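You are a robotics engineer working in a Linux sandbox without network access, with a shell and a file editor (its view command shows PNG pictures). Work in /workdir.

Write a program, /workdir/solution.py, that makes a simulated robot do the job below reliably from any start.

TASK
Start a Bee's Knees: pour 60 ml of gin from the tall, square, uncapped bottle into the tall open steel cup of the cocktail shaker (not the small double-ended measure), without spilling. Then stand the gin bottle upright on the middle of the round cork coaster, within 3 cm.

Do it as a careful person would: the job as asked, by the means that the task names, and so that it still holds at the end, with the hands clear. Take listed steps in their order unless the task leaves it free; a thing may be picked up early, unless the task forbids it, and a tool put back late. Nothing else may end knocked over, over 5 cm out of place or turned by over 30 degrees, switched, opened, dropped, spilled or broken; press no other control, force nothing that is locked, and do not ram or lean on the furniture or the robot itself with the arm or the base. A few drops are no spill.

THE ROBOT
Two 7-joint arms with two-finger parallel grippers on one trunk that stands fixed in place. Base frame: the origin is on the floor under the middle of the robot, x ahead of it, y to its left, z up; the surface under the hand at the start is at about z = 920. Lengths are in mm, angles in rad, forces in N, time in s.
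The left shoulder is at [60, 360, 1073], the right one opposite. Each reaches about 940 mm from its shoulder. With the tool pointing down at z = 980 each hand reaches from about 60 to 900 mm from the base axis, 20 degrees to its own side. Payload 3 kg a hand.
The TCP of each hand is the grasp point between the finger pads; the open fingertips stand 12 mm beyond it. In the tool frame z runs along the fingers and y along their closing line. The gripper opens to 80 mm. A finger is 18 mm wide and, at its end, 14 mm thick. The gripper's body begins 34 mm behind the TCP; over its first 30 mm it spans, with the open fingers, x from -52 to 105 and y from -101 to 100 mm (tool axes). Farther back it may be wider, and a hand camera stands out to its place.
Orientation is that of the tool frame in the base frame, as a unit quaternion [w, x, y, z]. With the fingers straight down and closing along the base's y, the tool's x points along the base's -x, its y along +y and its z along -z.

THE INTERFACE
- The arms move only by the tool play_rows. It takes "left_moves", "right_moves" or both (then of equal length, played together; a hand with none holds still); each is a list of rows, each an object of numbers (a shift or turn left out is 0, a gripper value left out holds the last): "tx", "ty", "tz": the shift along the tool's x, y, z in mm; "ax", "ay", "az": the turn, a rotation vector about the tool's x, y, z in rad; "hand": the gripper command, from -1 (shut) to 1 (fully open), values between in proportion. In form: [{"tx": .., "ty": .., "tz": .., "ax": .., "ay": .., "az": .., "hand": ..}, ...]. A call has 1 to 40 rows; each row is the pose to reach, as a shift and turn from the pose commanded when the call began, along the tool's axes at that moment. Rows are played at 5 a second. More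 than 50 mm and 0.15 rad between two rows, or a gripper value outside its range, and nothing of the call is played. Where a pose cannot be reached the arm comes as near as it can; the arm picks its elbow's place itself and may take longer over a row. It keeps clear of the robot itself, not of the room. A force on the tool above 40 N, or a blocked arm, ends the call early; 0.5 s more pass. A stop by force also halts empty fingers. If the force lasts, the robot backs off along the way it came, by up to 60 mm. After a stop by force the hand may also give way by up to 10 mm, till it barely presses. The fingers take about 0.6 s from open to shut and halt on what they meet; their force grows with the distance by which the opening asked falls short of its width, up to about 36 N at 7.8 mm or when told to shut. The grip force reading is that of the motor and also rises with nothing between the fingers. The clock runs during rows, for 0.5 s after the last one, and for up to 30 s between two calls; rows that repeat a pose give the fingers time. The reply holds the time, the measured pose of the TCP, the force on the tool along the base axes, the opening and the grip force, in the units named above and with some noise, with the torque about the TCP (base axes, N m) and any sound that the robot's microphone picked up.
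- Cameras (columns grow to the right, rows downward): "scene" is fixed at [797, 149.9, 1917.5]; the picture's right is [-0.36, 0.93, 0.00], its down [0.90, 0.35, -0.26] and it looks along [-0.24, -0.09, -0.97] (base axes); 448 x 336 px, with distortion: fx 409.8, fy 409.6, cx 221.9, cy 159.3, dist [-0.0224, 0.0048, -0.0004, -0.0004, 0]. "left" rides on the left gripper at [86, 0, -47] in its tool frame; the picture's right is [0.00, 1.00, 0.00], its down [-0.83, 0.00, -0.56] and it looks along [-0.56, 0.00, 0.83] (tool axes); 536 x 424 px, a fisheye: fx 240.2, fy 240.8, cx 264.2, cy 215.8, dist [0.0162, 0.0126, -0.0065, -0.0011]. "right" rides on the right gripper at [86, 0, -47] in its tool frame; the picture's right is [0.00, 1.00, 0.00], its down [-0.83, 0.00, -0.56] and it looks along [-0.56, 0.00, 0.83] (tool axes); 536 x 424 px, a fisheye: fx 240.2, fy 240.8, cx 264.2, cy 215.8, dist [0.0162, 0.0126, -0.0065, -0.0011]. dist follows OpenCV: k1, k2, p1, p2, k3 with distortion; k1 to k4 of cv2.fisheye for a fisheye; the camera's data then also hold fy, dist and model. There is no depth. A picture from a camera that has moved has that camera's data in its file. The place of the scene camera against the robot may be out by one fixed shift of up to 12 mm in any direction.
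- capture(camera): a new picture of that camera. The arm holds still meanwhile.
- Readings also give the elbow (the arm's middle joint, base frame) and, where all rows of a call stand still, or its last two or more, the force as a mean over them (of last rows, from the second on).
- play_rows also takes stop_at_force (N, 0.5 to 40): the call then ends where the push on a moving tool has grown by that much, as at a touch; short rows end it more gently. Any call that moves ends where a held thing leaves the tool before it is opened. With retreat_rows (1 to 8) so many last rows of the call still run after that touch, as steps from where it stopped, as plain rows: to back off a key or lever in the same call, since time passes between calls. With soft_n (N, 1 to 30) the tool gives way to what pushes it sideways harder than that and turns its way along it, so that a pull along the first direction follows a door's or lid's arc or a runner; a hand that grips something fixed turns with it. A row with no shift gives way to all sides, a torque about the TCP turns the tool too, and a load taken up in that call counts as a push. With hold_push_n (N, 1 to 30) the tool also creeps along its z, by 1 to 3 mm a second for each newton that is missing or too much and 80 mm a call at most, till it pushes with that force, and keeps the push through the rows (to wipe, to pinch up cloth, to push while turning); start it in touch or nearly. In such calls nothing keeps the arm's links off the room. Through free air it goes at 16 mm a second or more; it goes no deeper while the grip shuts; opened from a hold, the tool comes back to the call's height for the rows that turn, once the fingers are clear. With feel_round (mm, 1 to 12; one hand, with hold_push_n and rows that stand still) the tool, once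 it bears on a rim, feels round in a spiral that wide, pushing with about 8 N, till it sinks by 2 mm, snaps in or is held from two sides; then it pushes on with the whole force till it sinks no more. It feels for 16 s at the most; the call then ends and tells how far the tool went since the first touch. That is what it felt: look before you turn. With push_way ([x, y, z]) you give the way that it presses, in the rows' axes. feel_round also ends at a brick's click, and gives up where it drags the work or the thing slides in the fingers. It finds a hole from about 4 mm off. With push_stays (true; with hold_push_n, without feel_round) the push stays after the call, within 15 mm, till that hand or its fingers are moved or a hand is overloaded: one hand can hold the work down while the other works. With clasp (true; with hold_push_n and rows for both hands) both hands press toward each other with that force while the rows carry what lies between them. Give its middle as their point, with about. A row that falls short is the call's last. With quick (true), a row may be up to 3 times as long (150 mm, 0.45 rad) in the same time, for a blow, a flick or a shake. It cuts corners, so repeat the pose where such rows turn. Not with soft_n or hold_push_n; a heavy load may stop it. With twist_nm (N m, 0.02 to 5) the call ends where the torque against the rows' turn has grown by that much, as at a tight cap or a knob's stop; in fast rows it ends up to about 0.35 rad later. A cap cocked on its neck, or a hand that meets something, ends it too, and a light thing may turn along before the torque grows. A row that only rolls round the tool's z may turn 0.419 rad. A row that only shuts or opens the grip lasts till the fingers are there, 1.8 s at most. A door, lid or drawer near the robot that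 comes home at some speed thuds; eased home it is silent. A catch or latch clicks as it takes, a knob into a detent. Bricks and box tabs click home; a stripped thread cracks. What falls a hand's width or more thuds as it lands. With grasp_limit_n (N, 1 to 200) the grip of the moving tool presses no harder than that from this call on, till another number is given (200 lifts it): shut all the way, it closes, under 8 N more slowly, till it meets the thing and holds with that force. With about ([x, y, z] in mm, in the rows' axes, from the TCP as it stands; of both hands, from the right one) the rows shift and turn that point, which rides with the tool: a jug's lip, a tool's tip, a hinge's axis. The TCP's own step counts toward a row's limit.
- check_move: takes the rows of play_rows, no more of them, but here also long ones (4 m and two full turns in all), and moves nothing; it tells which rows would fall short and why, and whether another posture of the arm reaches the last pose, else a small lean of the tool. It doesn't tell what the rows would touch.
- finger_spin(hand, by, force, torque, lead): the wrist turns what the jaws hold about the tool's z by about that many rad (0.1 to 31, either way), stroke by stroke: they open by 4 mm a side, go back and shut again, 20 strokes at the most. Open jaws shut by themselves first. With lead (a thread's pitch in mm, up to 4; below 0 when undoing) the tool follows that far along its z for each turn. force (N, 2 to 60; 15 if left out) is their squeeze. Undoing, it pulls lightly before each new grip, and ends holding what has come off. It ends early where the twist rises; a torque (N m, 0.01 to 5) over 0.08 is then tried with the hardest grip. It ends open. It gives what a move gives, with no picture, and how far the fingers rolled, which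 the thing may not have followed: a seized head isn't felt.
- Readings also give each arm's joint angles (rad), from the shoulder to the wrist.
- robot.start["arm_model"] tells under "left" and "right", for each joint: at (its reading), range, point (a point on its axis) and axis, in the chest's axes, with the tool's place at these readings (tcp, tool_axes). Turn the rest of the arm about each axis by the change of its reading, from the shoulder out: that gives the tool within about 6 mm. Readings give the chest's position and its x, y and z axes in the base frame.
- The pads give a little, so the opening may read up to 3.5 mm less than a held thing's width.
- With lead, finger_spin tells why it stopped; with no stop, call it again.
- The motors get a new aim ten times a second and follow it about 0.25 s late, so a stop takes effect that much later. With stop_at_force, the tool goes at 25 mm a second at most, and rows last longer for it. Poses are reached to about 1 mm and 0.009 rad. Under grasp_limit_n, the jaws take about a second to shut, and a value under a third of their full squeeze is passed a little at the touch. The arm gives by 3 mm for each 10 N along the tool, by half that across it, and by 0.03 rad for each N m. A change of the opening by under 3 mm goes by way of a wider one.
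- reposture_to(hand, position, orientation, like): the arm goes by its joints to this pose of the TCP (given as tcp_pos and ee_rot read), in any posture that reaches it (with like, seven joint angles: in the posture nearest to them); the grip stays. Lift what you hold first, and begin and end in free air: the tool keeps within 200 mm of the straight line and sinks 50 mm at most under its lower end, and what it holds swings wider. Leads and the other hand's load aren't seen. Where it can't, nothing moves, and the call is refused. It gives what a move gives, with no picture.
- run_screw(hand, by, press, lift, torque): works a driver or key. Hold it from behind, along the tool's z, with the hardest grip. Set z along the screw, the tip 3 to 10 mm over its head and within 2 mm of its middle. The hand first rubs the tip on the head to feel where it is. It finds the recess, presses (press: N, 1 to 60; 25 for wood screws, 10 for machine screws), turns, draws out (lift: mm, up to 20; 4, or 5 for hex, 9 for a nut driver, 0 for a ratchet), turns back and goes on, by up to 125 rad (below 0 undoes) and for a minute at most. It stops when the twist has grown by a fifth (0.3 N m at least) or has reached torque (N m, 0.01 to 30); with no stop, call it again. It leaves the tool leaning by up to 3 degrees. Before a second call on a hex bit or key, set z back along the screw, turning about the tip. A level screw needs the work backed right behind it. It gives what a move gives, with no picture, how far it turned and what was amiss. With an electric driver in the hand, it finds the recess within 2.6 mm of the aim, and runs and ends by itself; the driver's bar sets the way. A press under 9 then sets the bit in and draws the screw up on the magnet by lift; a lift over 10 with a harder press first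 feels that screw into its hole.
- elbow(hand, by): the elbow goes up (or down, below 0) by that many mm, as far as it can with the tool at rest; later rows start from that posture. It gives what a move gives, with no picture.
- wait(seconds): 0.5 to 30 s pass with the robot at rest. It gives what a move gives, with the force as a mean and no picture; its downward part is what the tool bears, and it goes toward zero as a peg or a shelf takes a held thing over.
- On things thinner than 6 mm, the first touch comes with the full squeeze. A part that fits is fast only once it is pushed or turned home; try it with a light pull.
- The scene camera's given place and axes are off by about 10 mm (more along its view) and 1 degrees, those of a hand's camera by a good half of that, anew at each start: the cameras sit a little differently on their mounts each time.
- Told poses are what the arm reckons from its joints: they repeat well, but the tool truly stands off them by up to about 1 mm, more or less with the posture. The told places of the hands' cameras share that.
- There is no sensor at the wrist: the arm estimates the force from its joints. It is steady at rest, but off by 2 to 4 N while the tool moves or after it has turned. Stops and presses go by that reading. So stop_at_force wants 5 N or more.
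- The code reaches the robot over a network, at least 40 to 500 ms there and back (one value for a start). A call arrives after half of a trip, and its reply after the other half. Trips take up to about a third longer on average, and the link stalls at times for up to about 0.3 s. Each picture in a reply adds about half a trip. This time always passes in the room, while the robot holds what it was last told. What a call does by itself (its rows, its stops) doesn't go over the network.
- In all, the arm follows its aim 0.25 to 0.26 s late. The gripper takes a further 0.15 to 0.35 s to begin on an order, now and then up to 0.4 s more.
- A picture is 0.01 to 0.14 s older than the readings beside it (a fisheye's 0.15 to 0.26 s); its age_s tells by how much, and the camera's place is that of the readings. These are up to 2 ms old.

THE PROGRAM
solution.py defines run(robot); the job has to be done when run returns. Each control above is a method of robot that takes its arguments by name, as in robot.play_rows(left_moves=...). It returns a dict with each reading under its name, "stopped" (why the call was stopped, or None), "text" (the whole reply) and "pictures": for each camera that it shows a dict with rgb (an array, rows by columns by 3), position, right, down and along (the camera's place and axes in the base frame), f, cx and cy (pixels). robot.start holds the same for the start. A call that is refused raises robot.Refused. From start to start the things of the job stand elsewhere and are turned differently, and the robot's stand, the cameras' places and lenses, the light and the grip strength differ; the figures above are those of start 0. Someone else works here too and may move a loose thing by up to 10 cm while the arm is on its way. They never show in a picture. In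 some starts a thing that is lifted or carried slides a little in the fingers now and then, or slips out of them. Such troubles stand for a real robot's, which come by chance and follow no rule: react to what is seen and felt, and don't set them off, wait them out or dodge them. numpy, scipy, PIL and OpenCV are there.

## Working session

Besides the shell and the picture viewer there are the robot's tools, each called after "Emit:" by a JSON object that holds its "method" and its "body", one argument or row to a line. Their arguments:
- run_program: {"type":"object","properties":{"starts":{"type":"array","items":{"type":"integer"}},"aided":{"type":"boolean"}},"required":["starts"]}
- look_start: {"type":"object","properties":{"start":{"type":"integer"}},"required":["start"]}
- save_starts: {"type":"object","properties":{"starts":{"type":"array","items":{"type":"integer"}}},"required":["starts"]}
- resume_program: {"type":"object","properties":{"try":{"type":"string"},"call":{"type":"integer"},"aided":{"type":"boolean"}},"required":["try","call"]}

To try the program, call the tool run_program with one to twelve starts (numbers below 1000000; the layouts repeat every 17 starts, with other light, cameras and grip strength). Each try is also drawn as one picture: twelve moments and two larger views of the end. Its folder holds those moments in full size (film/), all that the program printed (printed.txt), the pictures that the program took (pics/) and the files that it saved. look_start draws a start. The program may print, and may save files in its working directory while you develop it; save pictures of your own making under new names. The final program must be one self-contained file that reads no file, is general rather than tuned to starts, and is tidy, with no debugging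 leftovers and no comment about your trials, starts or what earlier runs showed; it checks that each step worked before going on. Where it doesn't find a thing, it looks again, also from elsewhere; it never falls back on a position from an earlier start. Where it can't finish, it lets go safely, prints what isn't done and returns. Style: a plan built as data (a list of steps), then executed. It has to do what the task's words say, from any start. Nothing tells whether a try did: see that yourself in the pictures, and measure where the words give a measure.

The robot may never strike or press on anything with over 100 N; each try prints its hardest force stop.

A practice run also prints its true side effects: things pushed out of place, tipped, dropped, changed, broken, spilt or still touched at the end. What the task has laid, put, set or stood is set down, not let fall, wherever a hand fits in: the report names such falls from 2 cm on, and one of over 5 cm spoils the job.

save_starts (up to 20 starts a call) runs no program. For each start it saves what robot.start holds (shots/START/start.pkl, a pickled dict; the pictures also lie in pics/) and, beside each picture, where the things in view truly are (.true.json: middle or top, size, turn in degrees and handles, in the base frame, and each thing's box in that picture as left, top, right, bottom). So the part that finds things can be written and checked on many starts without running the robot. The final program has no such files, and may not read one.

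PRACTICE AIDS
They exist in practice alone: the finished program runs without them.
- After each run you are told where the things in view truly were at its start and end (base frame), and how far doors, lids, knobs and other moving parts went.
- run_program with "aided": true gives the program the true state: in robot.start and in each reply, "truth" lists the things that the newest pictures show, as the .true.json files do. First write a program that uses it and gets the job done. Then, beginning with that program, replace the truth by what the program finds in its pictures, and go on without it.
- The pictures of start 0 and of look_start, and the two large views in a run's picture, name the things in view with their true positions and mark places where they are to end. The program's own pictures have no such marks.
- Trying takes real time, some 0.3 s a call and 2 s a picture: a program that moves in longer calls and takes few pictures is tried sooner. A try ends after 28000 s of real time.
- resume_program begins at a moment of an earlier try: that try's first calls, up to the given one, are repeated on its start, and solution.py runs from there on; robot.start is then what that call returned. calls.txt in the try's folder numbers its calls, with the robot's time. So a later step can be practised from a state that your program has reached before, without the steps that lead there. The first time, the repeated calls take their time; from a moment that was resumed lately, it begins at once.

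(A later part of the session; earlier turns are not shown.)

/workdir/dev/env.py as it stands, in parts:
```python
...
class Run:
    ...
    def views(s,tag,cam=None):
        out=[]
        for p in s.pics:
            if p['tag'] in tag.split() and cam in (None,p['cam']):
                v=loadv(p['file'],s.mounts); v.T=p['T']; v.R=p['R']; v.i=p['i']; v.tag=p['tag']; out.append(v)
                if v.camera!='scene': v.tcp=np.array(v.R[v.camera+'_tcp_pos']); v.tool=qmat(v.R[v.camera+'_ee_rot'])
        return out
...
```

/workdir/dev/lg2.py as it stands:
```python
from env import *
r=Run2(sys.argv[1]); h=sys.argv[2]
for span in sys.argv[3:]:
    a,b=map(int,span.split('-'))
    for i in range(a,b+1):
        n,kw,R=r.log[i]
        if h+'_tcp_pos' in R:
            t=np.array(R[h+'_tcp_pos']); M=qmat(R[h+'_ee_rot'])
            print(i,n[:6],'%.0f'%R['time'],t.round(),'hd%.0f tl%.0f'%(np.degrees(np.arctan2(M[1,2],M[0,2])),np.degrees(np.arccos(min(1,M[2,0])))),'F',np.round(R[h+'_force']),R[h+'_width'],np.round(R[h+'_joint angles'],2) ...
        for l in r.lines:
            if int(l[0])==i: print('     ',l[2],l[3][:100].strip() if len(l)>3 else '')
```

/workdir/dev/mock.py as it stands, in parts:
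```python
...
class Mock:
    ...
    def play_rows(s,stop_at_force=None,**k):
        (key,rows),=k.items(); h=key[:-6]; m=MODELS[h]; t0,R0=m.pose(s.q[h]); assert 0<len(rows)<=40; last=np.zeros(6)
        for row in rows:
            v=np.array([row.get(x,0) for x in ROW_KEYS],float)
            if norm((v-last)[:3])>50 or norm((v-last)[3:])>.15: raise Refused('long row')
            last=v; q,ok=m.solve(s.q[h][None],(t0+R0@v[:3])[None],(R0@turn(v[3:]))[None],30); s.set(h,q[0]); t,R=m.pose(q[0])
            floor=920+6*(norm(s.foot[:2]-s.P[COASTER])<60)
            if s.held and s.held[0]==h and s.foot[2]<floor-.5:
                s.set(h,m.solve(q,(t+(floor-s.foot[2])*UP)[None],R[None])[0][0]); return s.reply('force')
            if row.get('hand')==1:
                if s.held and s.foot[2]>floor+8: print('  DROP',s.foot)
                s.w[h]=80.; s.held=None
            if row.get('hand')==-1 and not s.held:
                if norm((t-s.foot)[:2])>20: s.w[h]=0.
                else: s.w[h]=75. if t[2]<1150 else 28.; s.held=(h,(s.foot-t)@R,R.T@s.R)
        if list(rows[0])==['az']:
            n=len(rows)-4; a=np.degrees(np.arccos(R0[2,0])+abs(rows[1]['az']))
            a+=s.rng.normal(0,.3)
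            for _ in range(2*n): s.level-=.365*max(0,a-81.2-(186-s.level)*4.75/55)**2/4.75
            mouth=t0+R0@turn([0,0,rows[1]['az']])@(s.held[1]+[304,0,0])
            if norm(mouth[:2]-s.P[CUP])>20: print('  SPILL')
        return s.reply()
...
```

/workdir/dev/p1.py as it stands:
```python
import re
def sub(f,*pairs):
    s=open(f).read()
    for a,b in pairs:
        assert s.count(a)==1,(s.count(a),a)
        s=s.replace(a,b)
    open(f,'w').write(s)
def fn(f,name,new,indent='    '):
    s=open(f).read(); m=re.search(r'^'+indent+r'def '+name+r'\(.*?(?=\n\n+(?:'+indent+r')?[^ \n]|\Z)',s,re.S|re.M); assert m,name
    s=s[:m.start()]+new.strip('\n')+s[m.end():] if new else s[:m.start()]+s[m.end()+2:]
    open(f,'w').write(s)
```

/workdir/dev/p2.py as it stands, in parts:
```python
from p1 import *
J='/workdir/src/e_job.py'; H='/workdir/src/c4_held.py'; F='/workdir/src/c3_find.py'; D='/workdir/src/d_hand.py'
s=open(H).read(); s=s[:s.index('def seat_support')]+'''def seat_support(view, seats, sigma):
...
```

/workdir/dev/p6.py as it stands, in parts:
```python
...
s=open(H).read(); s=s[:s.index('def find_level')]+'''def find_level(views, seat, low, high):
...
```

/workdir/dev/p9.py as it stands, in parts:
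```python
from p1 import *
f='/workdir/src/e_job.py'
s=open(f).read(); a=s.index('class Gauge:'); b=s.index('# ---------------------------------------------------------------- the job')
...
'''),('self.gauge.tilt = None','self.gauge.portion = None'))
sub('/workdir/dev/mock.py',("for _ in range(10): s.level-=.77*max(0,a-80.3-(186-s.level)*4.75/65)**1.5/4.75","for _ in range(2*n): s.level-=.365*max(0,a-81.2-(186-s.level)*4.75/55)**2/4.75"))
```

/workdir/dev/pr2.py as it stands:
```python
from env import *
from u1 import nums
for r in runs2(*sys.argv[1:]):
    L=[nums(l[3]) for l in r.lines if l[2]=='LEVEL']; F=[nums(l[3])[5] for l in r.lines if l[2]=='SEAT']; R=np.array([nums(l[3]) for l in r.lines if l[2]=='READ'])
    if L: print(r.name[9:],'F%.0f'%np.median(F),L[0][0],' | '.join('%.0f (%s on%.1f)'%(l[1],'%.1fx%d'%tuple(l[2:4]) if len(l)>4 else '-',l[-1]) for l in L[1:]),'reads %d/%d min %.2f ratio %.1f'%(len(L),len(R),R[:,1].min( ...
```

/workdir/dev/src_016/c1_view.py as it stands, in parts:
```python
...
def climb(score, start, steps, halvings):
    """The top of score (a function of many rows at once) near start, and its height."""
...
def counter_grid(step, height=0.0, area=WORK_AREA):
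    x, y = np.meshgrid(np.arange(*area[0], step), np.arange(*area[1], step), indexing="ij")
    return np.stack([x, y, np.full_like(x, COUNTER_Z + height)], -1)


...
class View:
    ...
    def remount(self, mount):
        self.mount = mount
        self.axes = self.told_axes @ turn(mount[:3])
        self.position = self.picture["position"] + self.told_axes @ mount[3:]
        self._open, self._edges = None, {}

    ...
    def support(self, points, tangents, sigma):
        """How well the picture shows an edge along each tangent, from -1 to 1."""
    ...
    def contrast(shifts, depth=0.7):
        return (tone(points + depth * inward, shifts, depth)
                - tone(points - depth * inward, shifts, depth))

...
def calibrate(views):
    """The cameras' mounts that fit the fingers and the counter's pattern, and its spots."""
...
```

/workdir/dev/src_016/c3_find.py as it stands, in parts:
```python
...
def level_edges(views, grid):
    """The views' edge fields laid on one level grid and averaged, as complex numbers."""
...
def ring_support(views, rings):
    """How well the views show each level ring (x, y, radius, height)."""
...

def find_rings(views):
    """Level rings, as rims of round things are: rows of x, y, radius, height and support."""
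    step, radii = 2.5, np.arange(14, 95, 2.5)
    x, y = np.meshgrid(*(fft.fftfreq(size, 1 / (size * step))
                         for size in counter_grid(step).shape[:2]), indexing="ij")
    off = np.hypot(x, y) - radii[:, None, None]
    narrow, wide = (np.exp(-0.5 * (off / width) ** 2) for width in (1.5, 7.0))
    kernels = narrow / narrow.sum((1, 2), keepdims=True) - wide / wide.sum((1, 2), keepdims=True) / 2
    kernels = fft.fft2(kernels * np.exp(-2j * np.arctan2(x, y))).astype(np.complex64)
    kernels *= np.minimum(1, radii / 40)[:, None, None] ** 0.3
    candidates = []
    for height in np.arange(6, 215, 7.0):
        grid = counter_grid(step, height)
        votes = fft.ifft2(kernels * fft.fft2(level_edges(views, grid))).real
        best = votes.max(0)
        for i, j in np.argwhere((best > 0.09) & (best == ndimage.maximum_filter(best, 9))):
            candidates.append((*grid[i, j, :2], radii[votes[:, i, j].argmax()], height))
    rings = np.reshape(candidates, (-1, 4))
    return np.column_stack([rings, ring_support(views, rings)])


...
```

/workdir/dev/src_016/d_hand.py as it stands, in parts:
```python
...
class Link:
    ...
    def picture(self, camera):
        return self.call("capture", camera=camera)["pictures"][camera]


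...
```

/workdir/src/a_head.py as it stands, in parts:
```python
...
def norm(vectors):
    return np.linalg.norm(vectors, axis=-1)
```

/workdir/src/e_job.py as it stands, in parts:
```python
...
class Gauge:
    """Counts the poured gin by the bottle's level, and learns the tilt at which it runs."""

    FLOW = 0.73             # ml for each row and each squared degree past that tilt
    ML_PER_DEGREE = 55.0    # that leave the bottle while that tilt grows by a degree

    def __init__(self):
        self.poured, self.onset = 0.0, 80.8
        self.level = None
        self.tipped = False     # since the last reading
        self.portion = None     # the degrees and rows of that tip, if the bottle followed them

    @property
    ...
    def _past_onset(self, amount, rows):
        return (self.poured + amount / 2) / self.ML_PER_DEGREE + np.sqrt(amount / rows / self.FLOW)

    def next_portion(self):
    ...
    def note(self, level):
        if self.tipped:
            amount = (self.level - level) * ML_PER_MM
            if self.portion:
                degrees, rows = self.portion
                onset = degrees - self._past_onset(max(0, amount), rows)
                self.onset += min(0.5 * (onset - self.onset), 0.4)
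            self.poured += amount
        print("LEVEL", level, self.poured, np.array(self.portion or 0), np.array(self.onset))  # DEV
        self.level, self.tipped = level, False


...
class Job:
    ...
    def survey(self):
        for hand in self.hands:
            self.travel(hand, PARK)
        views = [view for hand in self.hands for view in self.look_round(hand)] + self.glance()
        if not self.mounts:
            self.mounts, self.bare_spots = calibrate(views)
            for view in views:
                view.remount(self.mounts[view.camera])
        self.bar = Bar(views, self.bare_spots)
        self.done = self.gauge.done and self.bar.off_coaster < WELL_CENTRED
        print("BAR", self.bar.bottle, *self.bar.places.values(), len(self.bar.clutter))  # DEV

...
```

```bash
cd /workdir/dev; cat > p10.py <<'E'
from p1 import *
f='/workdir/src/e_job.py'
sub(f,('    FLOW = 0.73             # ml for each row and each squared degree past that tilt\n','    FLOW = 2.0              # ml for each row and each degree past that tilt\n    RUNS_ON = 0.7           # rows for which the gin runs while the bottle tips and comes back\n'),
('0.0, 80.8','0.0, 80.55'),
('''        return (self.poured + amount / 2) / self.ML_PER_DEGREE + np.sqrt(amount / rows / self.FLOW)
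''','''        return ((self.poured + amount / 2) / self.ML_PER_DEGREE
                + amount / (rows + self.RUNS_ON) / self.FLOW)
'''),('min(0.5 * (onset - self.onset), 0.4)','min(0.5 * (onset - self.onset), 0.5)'))
sub('/workdir/dev/mock.py',("for _ in range(2*n): s.level-=.365*max(0,a-81.2-(186-s.level)*4.75/55)**2/4.75","for _ in range(2*n+2): s.level-=.38*max(0,a-79.9-(186-s.level)*4.75/55)**1.5/4.75"))
E
python p10.py; python mock.py "slide=.05" 1 3 4 10 2>&1 | tail -20; sh mk.sh shim.py wrap.py; cat ../src/c1_view.py ../src/c2_shape.py
```

```text
1    ml 60 off 2 gap (40, 51) calls 149 6s
3    ml 59 off 2 gap (20, 38) calls 244 6s
4    ml 60 off 2 gap (40, 50) calls 173 5s
10    ml 60 off 2 gap (28, 97) calls 183 7s
# ---------------------------------------------------------------- pictures

CAMERA_IN_TOOL = np.array([86.0, 0.0, -47.0])
CAMERA_AXES_IN_TOOL = np.array([[0, -0.827, -0.562], [1, 0, 0], [0, -0.562, 0.827]])
# The outline of an open finger's white side, which faces the camera, in the tool frame.
FINGER_OUTLINE = np.array([(9.5, 48.8, -4.5), (9.5, 48.8, 10), (9.5, 54, 10), (9.5, 54, -4.5),
                           (9.5, 66, -21.5), (9.5, 66, -28.5)])
AS_TOLD = np.zeros(6)
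WORK_AREA = ((100.0, 1180.0), (-675.0, 675.0))
BOTTLE_AREA = ((180.0, 1100.0), (-520.0, 520.0))


def blur(image, sigma):
    return cv2.GaussianBlur(image, (0, 0), sigma)


def lookup(image, pixels):
    """The image's values at these pixels (an array of any shape by 2), zero outside it."""
    flat = pixels.reshape(-1, 2).astype(np.float32)
    padded = np.zeros(((len(flat) // 1024 + 1) * 1024, 2), np.float32)
    padded[:len(flat)] = flat
    values = cv2.remap(image, padded.reshape(-1, 1024, 2), None, cv2.INTER_LINEAR)
    return values.reshape(len(padded), -1)[:len(flat)].reshape(pixels.shape[:-1] + image.shape[2:])


def lattice(*values):
    """All combinations of these values, one in each row."""
    return np.stack(np.meshgrid(*values, indexing="ij"), -1).reshape(-1, len(values))


def climb(score, start, steps, halvings):
    """The top of score (a function of many rows at once) near start, and its height."""
    moves = lattice(*[(0, -step, step) if step else (0,) for step in steps])
    best = np.array(start, float)
    for _ in range(12 + 3 * halvings):
        scores = score(best + moves)
        best = best + moves[scores.argmax()]
        if scores.argmax() == 0:
            if not halvings:
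                break
            moves, halvings = moves / 2, halvings - 1
    return best, scores.max()


def counter_grid(step, height=0.0, area=WORK_AREA):
    x, y = np.meshgrid(np.arange(*area[0], step), np.arange(*area[1], step), indexing="ij")
    return np.stack([x, y, np.full_like(x, COUNTER_Z + height)], -1)


def edge_field(tones):
    """For each pixel, the doubled angle of the gradient as a vector, near 1 long at an edge."""
    du = cv2.Scharr(tones, cv2.CV_32F, 1, 0, scale=1 / 32)
    dv = cv2.Scharr(tones, cv2.CV_32F, 0, 1, scale=1 / 32)
    uu, vv, uv = (cv2.transform(a * b, np.full((1, 3), 1 / 3))
                  for a, b in ((du, du), (dv, dv), (du, dv)))
    energy = uu + vv
    return np.dstack([uu - vv, 2 * uv]) / (energy + 0.7 * blur(energy, 3) + 0.006)[..., None]


class View:
    """A picture with its camera. A mount is the camera's true turn and shift off the told."""

    def __init__(self, camera, picture, mount=AS_TOLD, in_the_way=(), fingers_in_the_way=True):
        self.camera, self.picture = camera, picture
        self.in_the_way, self.fingers_in_the_way = in_the_way, fingers_in_the_way
        self.fisheye = picture["model"] == "fisheye"
        self.told_axes = np.column_stack([picture[key] for key in ("right", "down", "along")])
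        self.rgb = np.asarray(picture["rgb"], np.float32)
        self.tones = np.sqrt(self.rgb + 4)
        self.remount(mount)

    def remount(self, mount):
        self.mount = mount
        self.axes = self.told_axes @ turn(mount[:3])
        self.position = self.picture["position"] + self.told_axes @ mount[3:]
        self._open, self._edges = None, {}

    def project(self, points):
        lens, k = self.picture, self.picture["dist"]
        x, y, z = np.moveaxis((points - self.position) @ self.axes, -1, 0)
        if self.fisheye:
            radius = np.hypot(x, y) + 1e-9
            angle = np.minimum(np.arctan2(radius, z), 1.5)
            scale = angle * np.polyval([*k[::-1], 1], angle ** 2) / radius
            u, v = x * scale, y * scale
        else:
            a, b = x / np.maximum(z, 1), y / np.maximum(z, 1)
            r2 = a * a + b * b
            scale = np.polyval([k[4], k[1], k[0], 1], np.minimum(r2, 1))
            u = a * scale + 2 * k[2] * a * b + k[3] * (r2 + 2 * a * a)
            v = b * scale + 2 * k[3] * a * b + k[2] * (r2 + 2 * b * b)
        return np.stack([lens["f"] * u + lens["cx"], lens["fy"] * v + lens["cy"]], -1)

    def rays(self, pixels):
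        """Unit rays through these pixels, in the camera's axes."""
        lens, k = self.picture, self.picture["dist"]
        flat = (pixels - [lens["cx"], lens["cy"]]) / [lens["f"], lens["fy"]]
        bent = norm(flat)[..., None] + 1e-9
        terms = [*k[::-1], 1] if self.fisheye else [k[4], k[1], k[0], 1]
        radius = bent
        for _ in range(6):
            radius = bent / np.polyval(terms, np.minimum(radius, 1.4) ** 2)
        angle = radius if self.fisheye else np.arctan(radius)
        return np.concatenate([flat / bent * np.sin(angle), np.cos(angle)], -1)

    @property
    def open(self):
        """1 where the picture shows the room, 0 at its border and on the robot."""
        if self._open is None:
            mask = np.zeros(self.rgb.shape[:2], bool)
            mask[3:-3, 3:-3] = True
            rays = self.rays(np.indices(mask.shape, np.float32)[::-1].transpose(1, 2, 0))
            for middle, radius in self.in_the_way:
                toward = (middle - self.position) @ self.axes
                mask &= rays @ toward < np.sqrt(max(toward @ toward - radius ** 2, 0))
            if self.fisheye:
                mask &= rays[..., 2] > np.cos(1.08)
                rays = rays @ (CAMERA_AXES_IN_TOOL @ turn(self.mount[:3])).T
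                eye = CAMERA_IN_TOOL + CAMERA_AXES_IN_TOOL @ self.mount[3:]
                rays /= np.maximum(-rays[..., :1], 1e-3)
                mask &= (eye + (eye[0] - 25) * rays)[..., 2] > -31
                for x in (-10, 12) if self.fingers_in_the_way else ():
                    _, y, z = np.moveaxis(eye + (eye[0] - x) * rays, -1, 0)
                    mask &= (z > 16) | (np.abs(y) < 35) | (np.abs(y) > np.minimum(78, 68 - z))
            self._open = mask.astype(np.float32)
        return self._open

    def sees(self, points):
        return lookup(self.open, self.project(points))

    def edges(self, sigma):
        """The picture's edge field, spread over sigma pixels."""
        if sigma not in self._edges:
            field = edge_field(blur(self.tones, 0.6)) * self.open[..., None]
            self._edges[sigma] = blur(field, sigma) * max(1, sigma / 1.2) ** 0.7
        return self._edges[sigma]

    def support(self, points, tangents, sigma):
        """How well the picture shows an edge along each tangent, from -1 to 1."""
        pixels = self.project(points)
        du, dv = np.moveaxis(self.project(points + tangents) - pixels, -1, 0)
        field = lookup(self.edges(sigma), pixels)
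        return ((field[..., 0] * (dv * dv - du * du) - field[..., 1] * 2 * du * dv)
                / (du * du + dv * dv + 1e-9))


def counter_matches(views):
    """Spots of the counter's pattern that two views share, as (view, view, ray, ray)."""
    step, half, search = 2.5, 14, 11
    grid = counter_grid(step)
    plans = []
    for view in views:
        pixels = view.project(grid)
        plan = np.log(lookup(blur(view.rgb.mean(2), 0.6), pixels) + 10)
        plan = blur(plan, 1.2) - blur(plan, 6)
        offset = view.position - grid
        usable = lookup(view.open, pixels) * (offset[..., 2] > 0.55 * norm(offset))
        plans.append((plan / np.sqrt(blur(plan ** 2, 6) + 1e-3),
                      ndimage.minimum_filter(usable, 2 * half + 9) > 0.5))
    reach = half + search
    spots = list(itertools.product(*(range(reach, size - reach, 18) for size in grid.shape[:2])))
    matches = []
    for (a, (plan_a, usable_a)), (b, (plan_b, usable_b)) in itertools.combinations(
            enumerate(plans), 2):
        pairs = []
        for i, j in spots:
            if not (usable_a[i, j] and usable_b[i, j]):
                continue
            fit = cv2.matchTemplate(plan_b[i - reach:i + reach + 1, j - reach:j + reach + 1],
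                                    plan_a[i - half:i + half + 1, j - half:j + half + 1],
                                    cv2.TM_CCOEFF_NORMED)
            peak = lone_peak(fit)
            if peak is not None:
                pairs.append((grid[i, j], grid[i, j] + np.r_[step * (peak - search), 0]))
        if pairs:
            rays = [view.rays(view.project(points))
                    for view, points in zip((views[a], views[b]), np.swapaxes(pairs, 0, 1))]
            matches += [(a, b, *pair) for pair in zip(*rays)]
    return matches


def lone_peak(fit):
    """The place of a correlation's peak, to a fraction of a cell, if it is high and alone."""
    i, j = np.unravel_index(fit.argmax(), fit.shape)
    if fit[i, j] < 0.6 or not (0 < i < fit.shape[0] - 1 and 0 < j < fit.shape[1] - 1):
        return None
    rest = fit.copy()
    rest[max(i - 3, 0):i + 4, max(j - 3, 0):j + 4] = -1
    if rest.max() > fit[i, j] - 0.15:
        return None
    near = fit[i - 1:i + 2, j - 1:j + 2].astype(float)
    mixed = (near[2, 2] + near[0, 0] - near[0, 2] - near[2, 0]) / 4
    curve = [[np.diff(near[:, 1], 2)[0], mixed], [mixed, np.diff(near[1], 2)[0]]]
    slope = [(near[2, 1] - near[0, 1]) / 2, (near[1, 2] - near[1, 0]) / 2]
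    return np.array([i, j]) - np.clip(np.linalg.pinv(curve) @ slope, -1, 1)


def finger_middle(views):
    """The middle between a hand's open fingers in its camera's axes, as told and as seen."""
    lens = View(views[0].camera, {**views[0].picture, "position": np.zeros(3),
                                  **dict(zip(("right", "down", "along"), np.eye(3)))})
    darkest = np.min([view.tones.mean(2) for view in views], 0)
    points = np.linspace(FINGER_OUTLINE[:-1], FINGER_OUTLINE[1:], 8)[1:-1]
    inward = np.cross(np.diff(FINGER_OUTLINE, axis=0), [1, 0, 0])
    inward /= norm(inward)[:, None]

    def in_camera(points):
        return (np.reshape(points, (-1, 3)) - CAMERA_IN_TOOL) @ CAMERA_AXES_IN_TOOL

    def tone(points, shifts, depth):
        both = in_camera([points, points * [1, -1, 1]])
        return lookup(blur(darkest, 1.5 * depth), lens.project(both - shifts[:, None])).mean(1)

    def contrast(shifts, depth=0.7):
        return (tone(points + depth * inward, shifts, depth)
                - tone(points - depth * inward, shifts, depth))

    shifts = lattice(*[np.arange(-24, 25, 2.0)] * 3)
    shift, height = climb(contrast, shifts[contrast(shifts, 2.0).argmax()], (1, 1, 1), 4)
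    if height < 1:
        raise Trouble(f"the {lens.camera} camera does not show its fingers")
    told = in_camera(FINGER_OUTLINE[3] * [1, 0, 1])[0]
    return told, told - shift


def calibrate(views):
    """The cameras' mounts that fit the fingers and the counter's pattern, and its spots."""
    cameras = sorted({view.camera for view in views})
    matches = counter_matches(views)
    if len(matches) < 40:
        raise Trouble("the cameras could not be calibrated on the counter")
    first, second, first_rays, second_rays = map(np.array, zip(*matches))
    fingers = {index: finger_middle([view for view in views if view.camera == camera])
               for index, camera in enumerate(cameras) if camera != "scene"}
    camera_of = np.array([cameras.index(view.camera) for view in views])
    told_axes = np.array([view.told_axes for view in views])
    told_places = np.array([view.picture["position"] for view in views])
    spread = np.array([0.01, 0.01, 0.01, 5, 5, 5])

    def spots(mounts):
        axes = told_axes @ turn(mounts[camera_of, :3])
        places = told_places + np.einsum("nij,nj->ni", told_axes, mounts[camera_of, 3:])
        for index, rays in ((first, first_rays), (second, second_rays)):
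            rays = np.einsum("nij,nj->ni", axes[index], rays)
            yield places[index, :2] + rays[:, :2] * (COUNTER_Z - places[index, 2:]) / rays[:, 2:]

    def misfit(scaled):
        mounts = scaled.reshape(-1, 6) * spread
        misses = [50 * (turn(mounts[index, :3]) @ seen + mounts[index, 3:] - told)
                  for index, (told, seen) in fingers.items()]
        apart = np.subtract(*spots(mounts))
        apart = np.sign(apart) * tolerance * np.sqrt(np.log1p((apart / tolerance) ** 2))
        return np.r_[apart.ravel(), np.ravel(misses), 0.3 * scaled]

    scaled = np.zeros(6 * len(cameras))
    for tolerance in (8.0, 3.0, 1.0):
        scaled = optimize.least_squares(misfit, scaled, ftol=1e-5).x
    mounts = scaled.reshape(-1, 6) * spread
    here, there = spots(mounts)
    calibrate.res = norm(here - there)  # DEV
    return dict(zip(cameras, mounts)), here[norm(here - there) < 2.5]


# ---------------------------------------------------------------- the bottle's shape

# Height, half width and squareness (a superellipse's power) of the bottle's sections.
BOTTLE_SECTIONS = np.array([
    (0, 38, 6), (185, 38, 6), (195, 37.8, 6), (205, 36.9, 5.6), (215, 35.1, 4.7), (225, 32.3, 3.4),
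    (235, 27.4, 2.6), (243, 21.3, 2.2), (250, 16.4, 2.05), (256, 14.8, 2), (264, 14.4, 2),
    (304, 14.4, 2)])


def section(heights, angles, inset=0.0):
    """Points of the glass, or this far inside it, from the middle of the bottle's foot."""
    half, power = np.moveaxis(interpolate.pchip_interpolate(
        BOTTLE_SECTIONS[:, 0], BOTTLE_SECTIONS[:, 1:], heights), -1, 0)
    reach = (np.abs(np.cos(angles)) ** power + np.abs(np.sin(angles)) ** power) ** (-1 / power)
    return way(angles) * ((half - inset) * reach)[..., None] + heights[..., None] * UP


INNER_WALL = section(np.zeros(72), np.radians(np.arange(0, 360, 5)), WALL)
LEVELS = (145.0, 200.0)     # between which the gin's surface is looked for


class Glass:
    """The bottle's outer surface at some heights."""

    def __init__(self, heights):
        heights, angles = np.meshgrid(heights, np.radians(np.arange(0, 360, 3)), indexing="ij")
        self.points = section(heights, angles)
        normals = np.cross(section(heights, angles + 1e-3) - self.points,
                           section(heights + 0.1, angles) - self.points)
        self.normals = normals / norm(normals)[..., None]

    def outline(self, eye, foot, axes):
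        """Points, normals and tangents of the outline seen from eye, for a bottle so placed."""
        facing = (((eye - foot) @ axes - self.points) * self.normals).sum(-1)
        ring, spot = np.nonzero(facing * np.roll(facing, 1, 1) < 0)
        share = (facing[ring, spot] / (facing[ring, spot] - facing[ring, spot - 1]))[:, None]
        points, normals = (((1 - share) * values[ring, spot] + share * values[ring, spot - 1])
                           @ axes.T for values in (self.points, self.normals))
        tangents = np.cross(normals, foot + points - eye)
        return foot + points, normals, tangents / norm(tangents)[:, None]
```

Emit:
{"method": "run_program", "body": {
  "starts": [1020,1022,1023,1024,1025,1027,1028,1029,1030,1032,1035,1036]
}}

```text
start 1020: the program did not end by itself; ended at 191 s after 99 calls; force stops 0; side effects: none; picture: runs/020_start1020/film.png
truly, at the start (base frame, mm): gin bottle middle [808.0, 172.0, 1072.0], turned 30.0 degrees; cocktail shaker middle [654.0, 225.0, 995.0], turned -29.0 degrees; coaster middle [714.0, -38.0, 923.0], turned 74.0 degrees; cocktail glass middle [506.0, -106.0, 979.0], turned -90.0 degrees; coupe glass middle [435.0, -205.0, 979.0], turned -90.0 degrees; jigger middle [565.0, 385.0, 978.0], turned -90.0 degrees
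truly, at the end (base frame, mm): gin bottle middle [808.0, 172.0, 1072.0], turned 61.0 degrees; cocktail shaker middle [654.0, 225.0, 995.0], turned -29.0 degrees; coaster middle [714.0, -38.0, 923.0], turned 74.0 degrees
truly, parts that move: empty swing-top bottle stopper turns from 0 (shut) to 180 (open) degrees: -0 at the start, -0 to -0 on the way, -0 at the end

start 1022: the program did not end by itself; ended at 51 s after 38 calls; force stops 0; side effects: none; picture: runs/020_start1022/film.png
truly, at the start (base frame, mm): gin bottle middle [674.0, -171.0, 1072.0], turned -143.0 degrees; cocktail shaker middle [823.0, 151.0, 995.0], turned -171.0 degrees; coaster middle [932.0, -249.0, 923.0], turned -101.0 degrees; cocktail glass middle [506.0, -206.0, 979.0], turned -90.0 degrees; coupe glass middle [435.0, -305.0, 979.0], turned -90.0 degrees
truly, at the end (base frame, mm): gin bottle middle [674.0, -171.0, 1072.0], turned -143.0 degrees; cocktail shaker middle [823.0, 151.0, 995.0], turned -171.0 degrees; coaster middle [932.0, -249.0, 923.0], turned -101.0 degrees

start 1023: the program did not end by itself; ended at 60 s after 38 calls; force stops 0; side effects: none; picture: runs/020_start1023/film.png
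truly, at the start (base frame, mm): gin bottle middle [736.0, -45.0, 1072.0], turned 2.0 degrees; cocktail shaker middle [445.0, -168.0, 995.0], turned 89.0 degrees; coaster middle [524.0, 165.0, 923.0], turned -164.0 degrees
truly, at the end (base frame, mm): gin bottle middle [736.0, -45.0, 1072.0], turned 2.0 degrees; cocktail shaker middle [445.0, -168.0, 995.0], turned 89.0 degrees; coaster middle [524.0, 165.0, 923.0], turned -164.0 degrees
truly, parts that move: empty swing-top bottle stopper turns from 0 (shut) to 180 (open) degrees: -0 at the start, -0 to -0 on the way, -0 at the end; empty swing-top bottle bail turns from 0 (shut) to 170 (open) degrees: -0 at the start, -0 to -0 on the way, -0 at the end

start 1024: the program ran to its end; ended at 436 s after 273 calls; force stops 0; side effects: none; picture: runs/020_start1024/film.png
truly, at the start (base frame, mm): gin bottle middle [631.0, -184.0, 1072.0], turned 101.0 degrees; cocktail shaker middle [463.0, -323.0, 995.0], turned -4.0 degrees; coaster middle [355.0, 318.0, 923.0], turned -142.0 degrees; shaker lid middle [647.0, -360.0, 956.0], turned 90.0 degrees
truly, at the end (base frame, mm): gin bottle middle [355.0, 318.0, 1078.0], turned -132.0 degrees; cocktail shaker middle [463.0, -323.0, 995.0], turned -4.0 degrees; coaster middle [355.0, 318.0, 923.0], turned -142.0 degrees
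truly, parts that move: empty swing-top bottle stopper turns from 0 (shut) to 180 (open) degrees: -0 at the start, -0 to -0 on the way, -0 at the end; empty swing-top bottle bail turns from 0 (shut) to 170 (open) degrees: -0 at the start, -0 to -0 on the way, -0 at the end; middle bar drawer slides from 0 (shut) to 320 (open) mm: 0 at the start, 0 to 0 on the way, 0 at the end
273 Done: 61 ml poured, and the bottle stands 0 mm from the coaster's middle.

start 1025: the program ran to its end; ended at 653 s after 395 calls; force stops 0; side effects: none; picture: runs/020_start1025/film.png
truly, at the start (base frame, mm): gin bottle middle [787.0, 106.0, 1072.0], turned -29.0 degrees; cocktail shaker middle [524.0, 97.0, 995.0], turned -176.0 degrees; coaster middle [679.0, -97.0, 923.0], turned 157.0 degrees; jigger middle [515.0, 285.0, 978.0], turned -90.0 degrees; shaker lid middle [653.0, 260.0, 956.0], turned -90.0 degrees; ice cube middle [657.0, 400.0, 986.0], turned -51.0 degrees; ice cube middle [616.0, 434.0, 984.0], turned 5.0 degrees; ice cube middle [682.0, 416.0, 986.0], turned -125.0 degrees; ice cube middle [658.0, 432.0, 986.0], turned -23.0 degrees; ice cube middle [648.0, 397.0, 961.0], turned -167.0 degrees; ice cube middle [595.0, 418.0, 962.0], turned 93.0 degrees; ice cube middle [628.0, 418.0, 961.0], turned 121.0 degrees; cocktail glass middle [456.0, -206.0, 979.0], turned -90.0 degrees; ice cube middle [610.0, 466.0, 976.0], turned 50.0 degrees; ice cube middle [579.0, 451.0, 962.0], turned -159.0 degrees; ice cube middle [606.0, 407.0, 936.0], turned 73.0 degrees
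truly, at the end (base frame, mm): gin bottle middle [679.0, -98.0, 1078.0], turned -6.0 degrees; cocktail shaker middle [524.0, 97.0, 995.0], turned -176.0 degrees; coaster middle [679.0, -97.0, 923.0], turned 157.0 degrees
236 Could not pour the gin into the shaker's cup: the right hand did not arrive: stopped in row 3 (right hand): the force on the tool changed by as much as was asked; the commanded pose now lies on the row's line, as far along as the tool got.
356 Could not see that it stands there: the coaster is not seen under the bottle.
394 Done: 60 ml poured, and the bottle stands 1 mm from the coaster's middle.

start 1027: the program ran to its end; ended at 454 s after 293 calls; force stops 0; side effects: none; picture: runs/020_start1027/film.png
truly, at the start (base frame, mm): gin bottle middle [515.0, 93.0, 1072.0], turned -30.0 degrees; cocktail shaker middle [823.0, 147.0, 995.0], turned 158.0 degrees; coaster middle [892.0, -90.0, 923.0], turned -90.0 degrees; jigger middle [565.0, 285.0, 978.0], turned -90.0 degrees; ice cube middle [707.0, 400.0, 986.0], turned -51.0 degrees; ice cube middle [667.0, 434.0, 984.0], turned 5.0 degrees; ice cube middle [708.0, 432.0, 986.0], turned -23.0 degrees; ice cube middle [645.0, 418.0, 962.0], turned 93.0 degrees; shaker lid middle [703.0, 260.0, 956.0], turned -90.0 degrees; ice cube middle [732.0, 416.0, 986.0], turned -125.0 degrees; ice cube middle [698.0, 397.0, 961.0], turned -167.0 degrees; ice cube middle [678.0, 417.0, 961.0], turned 121.0 degrees; ice cube middle [660.0, 466.0, 976.0], turned 50.0 degrees; ice cube middle [629.0, 451.0, 962.0], turned -159.0 degrees; ice cube middle [694.0, 479.0, 986.0], turned 88.0 degrees; ice cube middle [659.0, 448.0, 956.0], turned 163.0 degrees
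truly, at the end (base frame, mm): gin bottle middle [889.0, -88.0, 1078.0], turned -24.0 degrees; cocktail shaker middle [823.0, 147.0, 995.0], turned 158.0 degrees; coaster middle [892.0, -90.0, 923.0], turned -90.0 degrees
truly, parts that move: empty swing-top bottle stopper turns from 0 (shut) to 180 (open) degrees: -0 at the start, -0 to -0 on the way, -0 at the end
293 Done: 64 ml poured, and the bottle stands 1 mm from the coaster's middle.

start 1028: the program ran to its end; ended at 640 s after 382 calls; force stops 0; side effects: none; picture: runs/020_start1028/film.png
truly, at the start (base frame, mm): gin bottle middle [837.0, -160.0, 1072.0], turned 149.0 degrees; cocktail shaker middle [671.0, -201.0, 995.0], turned 31.0 degrees; coaster middle [600.0, 251.0, 923.0], turned -131.0 degrees
truly, at the end (base frame, mm): gin bottle middle [601.0, 251.0, 1078.0], turned 144.0 degrees; cocktail shaker middle [671.0, -201.0, 995.0], turned 31.0 degrees; coaster middle [600.0, 251.0, 923.0], turned -131.0 degrees
truly, parts that move: honey syrup bottle lever turns from 0 (shut) to 135 (open) degrees: 25 at the start, 25 to 25 on the way, 25 at the end; honey syrup bottle stopper turns from 0 (shut) to 180 (open) degrees: -63.8 at the start, -63.8 to -63.8 on the way, -63.8 at the end; middle bar drawer slides from 0 (shut) to 320 (open) mm: 0 at the start, 0 to 0 on the way, 0 at the end
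121 Could not pour the gin into the shaker's cup: the bottle has slipped.
380 Done: 59 ml poured, and the bottle stands 0 mm from the coaster's middle.

start 1029: the program ran to its end; ended at 342 s after 187 calls; force stops 0; side effects: none; picture: runs/020_start1029/film.png
truly, at the start (base frame, mm): gin bottle middle [820.0, -67.0, 1072.0], turned -44.0 degrees; cocktail shaker middle [728.0, 58.0, 995.0], turned 99.0 degrees; coaster middle [856.0, -265.0, 923.0], turned -50.0 degrees; coupe glass middle [435.0, -255.0, 979.0], turned -90.0 degrees; cocktail glass middle [506.0, -156.0, 979.0], turned -90.0 degrees; jigger middle [565.0, 335.0, 978.0], turned -90.0 degrees
truly, at the end (base frame, mm): gin bottle middle [855.0, -266.0, 1078.0], turned -18.0 degrees; cocktail shaker middle [728.0, 58.0, 995.0], turned 99.0 degrees; coaster middle [856.0, -265.0, 923.0], turned -50.0 degrees
truly, parts that move: middle bar drawer slides from 0 (shut) to 320 (open) mm: 0 at the start, 0 to 0 on the way, 0 at the end
185 Done: 58 ml poured, and the bottle stands 0 mm from the coaster's middle.

start 1030: the program ran to its end; ended at 458 s after 264 calls; force stops 0; side effects: none; picture: runs/020_start1030/film.png
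truly, at the start (base frame, mm): gin bottle middle [518.0, -24.0, 1072.0], turned -104.0 degrees; cocktail shaker middle [976.0, 237.0, 995.0], turned -173.0 degrees; coaster middle [746.0, -190.0, 923.0], turned -63.0 degrees; cocktail glass middle [556.0, -206.0, 979.0], turned -90.0 degrees; coupe glass middle [485.0, -305.0, 979.0], turned -90.0 degrees; jigger middle [615.0, 285.0, 978.0], turned -90.0 degrees
truly, at the end (base frame, mm): gin bottle middle [745.0, -189.0, 1078.0], turned -72.0 degrees; cocktail shaker middle [976.0, 237.0, 995.0], turned -173.0 degrees; coaster middle [746.0, -190.0, 923.0], turned -63.0 degrees
264 Done: 58 ml poured, and the bottle stands 1 mm from the coaster's middle.

start 1032: the program ran to its end; ended at 555 s after 307 calls; force stops 0; side effects: none; picture: runs/020_start1032/film.png
truly, at the start (base frame, mm): gin bottle middle [477.0, -62.0, 1072.0], turned -117.0 degrees; cocktail shaker middle [760.0, -31.0, 995.0], turned 80.0 degrees; coaster middle [927.0, -101.0, 923.0], turned 166.0 degrees; cocktail glass middle [506.0, -206.0, 979.0], turned -90.0 degrees; coupe glass middle [435.0, -305.0, 979.0], turned -90.0 degrees; lemon middle [561.0, -445.0, 951.0]; lemon middle [584.0, -494.0, 953.0]; lemon dish middle [570.0, -470.0, 939.0], turned -90.0 degrees; gin bottle cap middle [730.0, -410.0, 929.0], turned -90.0 degrees
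truly, at the end (base frame, mm): gin bottle middle [927.0, -101.0, 1078.0], turned -132.0 degrees; cocktail shaker middle [760.0, -31.0, 995.0], turned 80.0 degrees; coaster middle [927.0, -101.0, 923.0], turned 166.0 degrees
307 Done: 59 ml poured, and the bottle stands 2 mm from the coaster's middle.

start 1035: the program ran to its end; ended at 500 s after 329 calls; force stops 0; side effects: none; picture: runs/020_start1035/film.png
truly, at the start (base frame, mm): gin bottle middle [888.0, -10.0, 1072.0], turned 113.0 degrees; cocktail shaker middle [717.0, -222.0, 995.0], turned 28.0 degrees; coaster middle [488.0, 162.0, 923.0], turned -137.0 degrees
truly, at the end (base frame, mm): gin bottle middle [487.0, 158.0, 1078.0], turned 162.0 degrees; cocktail shaker middle [717.0, -222.0, 995.0], turned 28.0 degrees; coaster middle [488.0, 162.0, 923.0], turned -137.0 degrees
truly, parts that move: empty swing-top bottle stopper turns from 0 (shut) to 180 (open) degrees: -0 at the start, -0 to -0 on the way, -0 at the end; empty swing-top bottle bail turns from 0 (shut) to 170 (open) degrees: -0 at the start, -0 to -0 on the way, -0 at the end; empty swing-top bottle lever turns from 0 (shut) to 135 (open) degrees: -0 at the start, -0 to -0 on the way, -0 at the end; middle bar drawer slides from 0 (shut) to 320 (open) mm: 0 at the start, 0 to 0 on the way, 0 at the end
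329 Done: 60 ml poured, and the bottle stands 0 mm from the coaster's middle.

start 1036: the program ran to its end; ended at 546 s after 265 calls; force stops 0; side effects: none; picture: runs/020_start1036/film.png
truly, at the start (base frame, mm): gin bottle middle [719.0, -88.0, 1072.0], turned -8.0 degrees; cocktail shaker middle [847.0, 188.0, 995.0], turned 154.0 degrees; coaster middle [717.0, -219.0, 923.0], turned 112.0 degrees; coupe glass middle [435.0, -305.0, 979.0], turned -90.0 degrees; cocktail glass middle [506.0, -206.0, 979.0], turned -90.0 degrees; jigger middle [565.0, 285.0, 978.0], turned -90.0 degrees
truly, at the end (base frame, mm): gin bottle middle [716.0, -219.0, 1078.0], turned -72.0 degrees; cocktail shaker middle [847.0, 188.0, 995.0], turned 154.0 degrees; coaster middle [717.0, -219.0, 923.0], turned 112.0 degrees
truly, parts that move: empty swing-top bottle stopper turns from 0 (shut) to 180 (open) degrees: -0 at the start, -0 to -0 on the way, -0 at the end
265 Done: 59 ml poured, and the bottle stands 2 mm from the coaster's middle.
```

```bash
cd /workdir/runs; for s in 1020 1022 1023; do ls -la --time-style=full-iso 020_start$s | awk '{print $5,$7,$9}' | tr '\n' ';'; echo; cat 020_start$s/printed.txt | tail -5; tail -3 020_start$s/notes.txt; tail -2 020_start$s/calls.txt; done; free -m; cat /sys/fs/cgroup/memory.{max,peak,events} 2>/dev/null; dmesg 2>/dev/null | tail -5; df -h /workdir /tmp; du -sh /workdir/runs /tmp; ps aux --sort=-rss | head -5 | cut -c1-150; cd ../dev; python pr2.py 020_start102[4-9] 020_start103
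```

```text
  ;4096 07:26:52.590245168 .;4096 07:20:33.134229163 ..;2037 00:00:00.000000000 calls.txt;4096 07:26:52.342245157 film;1586625 00:00:00.000000000 film.png;264 07:24:16.946238603 notes.txt;4096 07:25:49.960717537 pics;0 07:19:42.297493794 printed.txt;83811 07:19:41.731731229 solution.py;
51 109s SEE 1 [-0.5  0.   0. ] 0.19
51 109s REFINED [808.   173.     0.51]
53 116s NECK 31.0
98 190.4 s capture
99 190.8 s capture
  ;4096 07:22:21.978233754 .;4096 07:20:33.134229163 ..;760 00:00:00.000000000 calls.txt;4096 07:22:21.482233733 film;1497983 00:00:00.000000000 film.png;0 07:19:44.066227093 notes.txt;4096 07:21:09.751468186 pics;0 07:19:43.362227063 printed.txt;83811 07:19:42.787249194 solution.py;
37 50.9 s capture
38 51.0 s capture
  ;4096 07:22:14.282233429 .;4096 07:20:33.134229163 ..;760 00:00:00.000000000 calls.txt;4096 07:22:14.198233425 film;1419923 00:00:00.000000000 film.png;0 07:19:44.178227098 notes.txt;4096 07:21:13.740197629 pics;0 07:19:43.726227079 printed.txt;83811 07:19:43.094060864 solution.py;
37 58.9 s capture
38 59.3 s capture
               total        used        free      shared  buff/cache   available
Mem:            3984         337        3607          13         264        3647
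Swap:              0           0           0
Filesystem      Size  Used Avail Use% Mounted on
/dev/vda        252G  3.2G   78G   4% /
/dev/vda        252G  3.2G   78G   4% /
1.8G	/workdir/runs
500K	/tmp
USER       PID %CPU %MEM    VSZ   RSS TTY      STAT START   TIME COMMAND
root         1  0.3  0.3  66680 14460 ?        S<Ll 00:11   1:33 /process_api --firecracker-init --addr 0.0.0.0:2024 --max-ws-buffer-size 32768 --bloc
agent     7028  0.0  0.1   7112  4228 ?        R    07:50   0:00 ps aux --sort=-rss
agent     7030  0.0  0.0   7696  3400 ?        S    07:50   0:00 cut -c1-150
1024 F28 187.0 19 (83.5x6 on81.0) | 40 (83.8x5 on81.2) | 55 (83.8x3 on81.1) | 61 (82.8x2 on80.9) reads 5/7 min 0.23 ratio 2.1
1025 F32 187.8 31 (83.5x6 on80.7) | 48 (83.3x4 on80.8) | 57 (83.2x2 on80.7) | 57 (82.2x2 on80.9) | 60 (82.4x2 on80.8) reads 6/7 min 0.18 ratio 1.8
1027 F21 186.6 15 (83.5x6 on81.0) | 27 (83.6x6 on81.5) | 37 (84.0x5 on82.0) | 54 (84.8x3 on81.9) | 55 (83.8x2 on82.2) | 64 (84.0x2 on81.8) reads 7/8 min 0.28 ratio 2.3
1028 F21 187.8 16 (83.5x6 on81.0) | 41 (83.6x6 on81.1) | 59 (83.6x3 on80.7) reads 4/6 min 0.19 ratio 1.5
1029 F42 186.4 32 (83.5x6 on80.7) | 50 (83.3x4 on80.7) | 58 (82.9x2 on80.5) reads 4/4 min 0.27 ratio 1.5
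1030 F36 185.8 34 (83.5x6 on80.6) | 46 (83.1x4 on80.9) | 57 (83.5x2 on80.7) | 58 (82.3x2 on80.8) reads 5/5 min 0.14 ratio 2.5
1032 F43 187.6 31 (83.5x6 on80.7) | 49 (83.3x4 on80.7) | 57 (83.1x2 on80.7) | 59 (82.3x2 on80.7) reads 5/6 min 0.26 ratio 2.4
1035 F24 186.3 28 (83.5x6 on80.9) | 39 (83.6x4 on81.4) | 42 (- on81.4) | 58 (83.8x3 on81.1) | 60 (82.5x2 on81.0) reads 6/6 min 0.37 ratio 3.4
1036 F26 185.9 32 (83.5x6 on80.7) | 48 (83.3x4 on80.8) | 55 (83.3x2 on80.9) | 59 (82.7x2 on80.9) reads 5/5 min 0.18 ratio 4.5du: cannot read directory '/tmp/bash_tool_50853f5d-920f-48cb-9a16-bdd70f04abf4': Permission denied
```

```bash
cd /workdir/dev; cat > p11.py <<'E'
from p1 import *
f='/workdir/src/c3_find.py'
fn(f,'find_rings','''
def ring_filter(radius, step):
    """The spectrum of a filter that finds rings of this radius in the edges on a level grid."""
    x, y = np.meshgrid(*(fft.fftfreq(size, 1 / (size * step))
                         for size in counter_grid(step).shape[:2]), indexing="ij")
    narrow, wide = (np.exp(-0.5 * ((np.hypot(x, y) - radius) / width) ** 2) for width in (1.5, 7))
    ring = (narrow / narrow.sum() - wide / wide.sum() / 2) * min(1, radius / 40) ** 0.3
    return fft.fft2(ring * np.exp(-2j * np.arctan2(x, y))).astype(np.complex64)


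def find_rings(views):
    """Level rings, as rims of round things are: rows of x, y, radius, height and support."""
    step = 2.5
    filters = {radius: ring_filter(radius, step) for radius in np.arange(14, 95, 2.5)}
    candidates = []
    for height in np.arange(6, 215, 7.0):
        grid = counter_grid(step, height)
        spectrum = fft.fft2(level_edges(views, grid))
        best, radii = np.zeros((2, *spectrum.shape), np.float32)
        for radius, ring in filters.items():
            votes = fft.ifft2(ring * spectrum).real
            radii[votes > best] = radius
            best = np.maximum(best, votes)
        for i, j in np.argwhere((best > 0.09) & (best == ndimage.maximum_filter(best, 9))):
            candidates.append((*grid[i, j, :2], radii[i, j], height))
    rings = np.reshape(candidates, (-1, 4))
    return np.column_stack([rings, ring_support(views, rings)])
''',indent='')
f='/workdir/src/c1_view.py'
sub(f,('''        self.rgb = np.asarray(picture["rgb"], np.float32)
        self.tones = np.sqrt(self.rgb + 4)
        self.remount(mount)
''','''        self.remount(mount)

    @property
    def rgb(self):
        return np.asarray(self.picture["rgb"], np.float32)

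    @property
    def tones(self):
        return np.sqrt(self.rgb + 4)
'''),('''    shift, height = climb(contrast, shifts[contrast(shifts, 2.0).argmax()], (1, 1, 1), 4)
''','''    rough = np.concatenate([contrast(part, 2.0) for part in np.array_split(shifts, 10)])
    shift, height = climb(contrast, shifts[rough.argmax()], (1, 1, 1), 4)
'''),('    calibrate.res = norm(here - there)  # DEV\n',''))
sub('/workdir/src/e_job.py',('''        if not self.mounts:
''','''        if self.bar:
            self.bar.views.clear()
        if not self.mounts:
'''))
E
python p11.py; sed -i 's/    bar=Bar(views/    if bar: bar.views.clear()\n    bar=Bar(views/' mem.py; python mem.py
```

```text
start 104 104 0.5s
log 106 106 0.5s
views 113 113 0.6s
cal 177 152 4.0s
rings 270 225 13.4s
cand 270 225 13.8s
bar 298 221 31.0s
[476.6  -61.8    1.09] dict_values([array([760., -31.]), array([ 927.5, -102. ])]) 18
plan 298 222 31.6s
views 298 222 31.7s
bar 298 248 49.7s
[500.   100.8    0.53] dict_values([array([760., -31.]), array([ 927., -102.])]) 14
plan 298 248 50.2s
search 438 248 50.9s
```

```bash
cd /workdir/dev; python lg2.py 020_start1025 right 226-240 | cut -c1-72; grep -h "INSPECT\|UNDER" ../runs/020*/notes.txt | cut -d' ' -f3- | paste - - | cut -c1-100
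```

```text
      SEAT [-139.1    0.5    8.6] 0.23 74.8 31.4
227 repost 380 [ 695.   68. 1110.] hd84 tl0 F [ 2. -3.  2.] 74.5 [ 0.77 
228 wait 382 [ 695.   68. 1110.] hd84 tl0 F [ 2. -2.  2.] 74.5 [ 0.77  0
229 wait 383 [ 695.   68. 1110.] hd84 tl0 F [ 2. -2.  2.] 74.5 [ 0.77  0
      SEAT [-188.2    0.     7.5] 0.22 74.5 31.8
231 play_r 385 [ 694.   68. 1110.] hd84 tl0 F [ 2. -1. -2.] 74.5 [ 0.77 
      TOUCH 1.4
232 play_r 386 [ 694.   69. 1110.] hd84 tl0 F [ 3. -2. -1.] 74.5 [ 0.77 
      TOUCH 1.4
233 play_r 388 [ 694.   70. 1110.] hd84 tl1 F [ 3. -0.  0.] 79.9 [ 0.77 
234 play_r 390 [ 692.   60. 1109.] hd84 tl1 F [ 2.  1. -2.] 79.9 [ 0.76 
235 play_r 391 [ 693.   61. 1104.] hd84 tl0 F [ 1.  1. -2.] 79.9 [ 0.75 
236 play_r 392 [ 694.   60. 1101.] hd84 tl0 F [2. 1. 1.] 79.9 [ 0.74  0.
      Could not pour the gin into the shaker's cup: the right hand did n
237 play_r 394 [ 693.   60. 1101.] hd84 tl0 F [3. 1. 2.] 79.9 [ 0.74  0.
238 play_r 396 [ 687.    5. 1101.] hd84 tl0 F [2. 2. 2.] 79.9 [ 0.69  0.
239 play_r 399 [ 646.   -5. 1289.] hd84 tl1 F [1. 1. 0.] 79.9 [ 0.73  0.
240 repost 402 [ 623. -200. 1398.] hd87 tl78 F [4. 0. 2.] 79.9 [ 0.52 -0
UNDER [-0.5  1. ] 0.43	INSPECT [-0.18  1.22] 0.43
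UNDER [1.5 0. ] 0.34	INSPECT [-0.12  0.83] 0.24
UNDER [-3.5  0. ] 0.43	INSPECT [-1.26 -1.81] 0.47
UNDER [-0.5 -0.5] 0.59	INSPECT [ 0.39 -0.18] 0.46
UNDER [-0.5  0.5] 0.56	INSPECT [-0.27  0.14] 0.39
UNDER [ 0.5 -2. ] 0.33	INSPECT [-1.86  0.58] 0.34
UNDER [-3.  1.] 0.47	INSPECT [-3.14 -1.94] 0.47
UNDER [ 1.  -0.5] 0.44	INSPECT [0.17 0.15] 0.46
UNDER [ 23.5 122. ] 0.17	INSPECT [-0.17  0.5 ] 0.38
```

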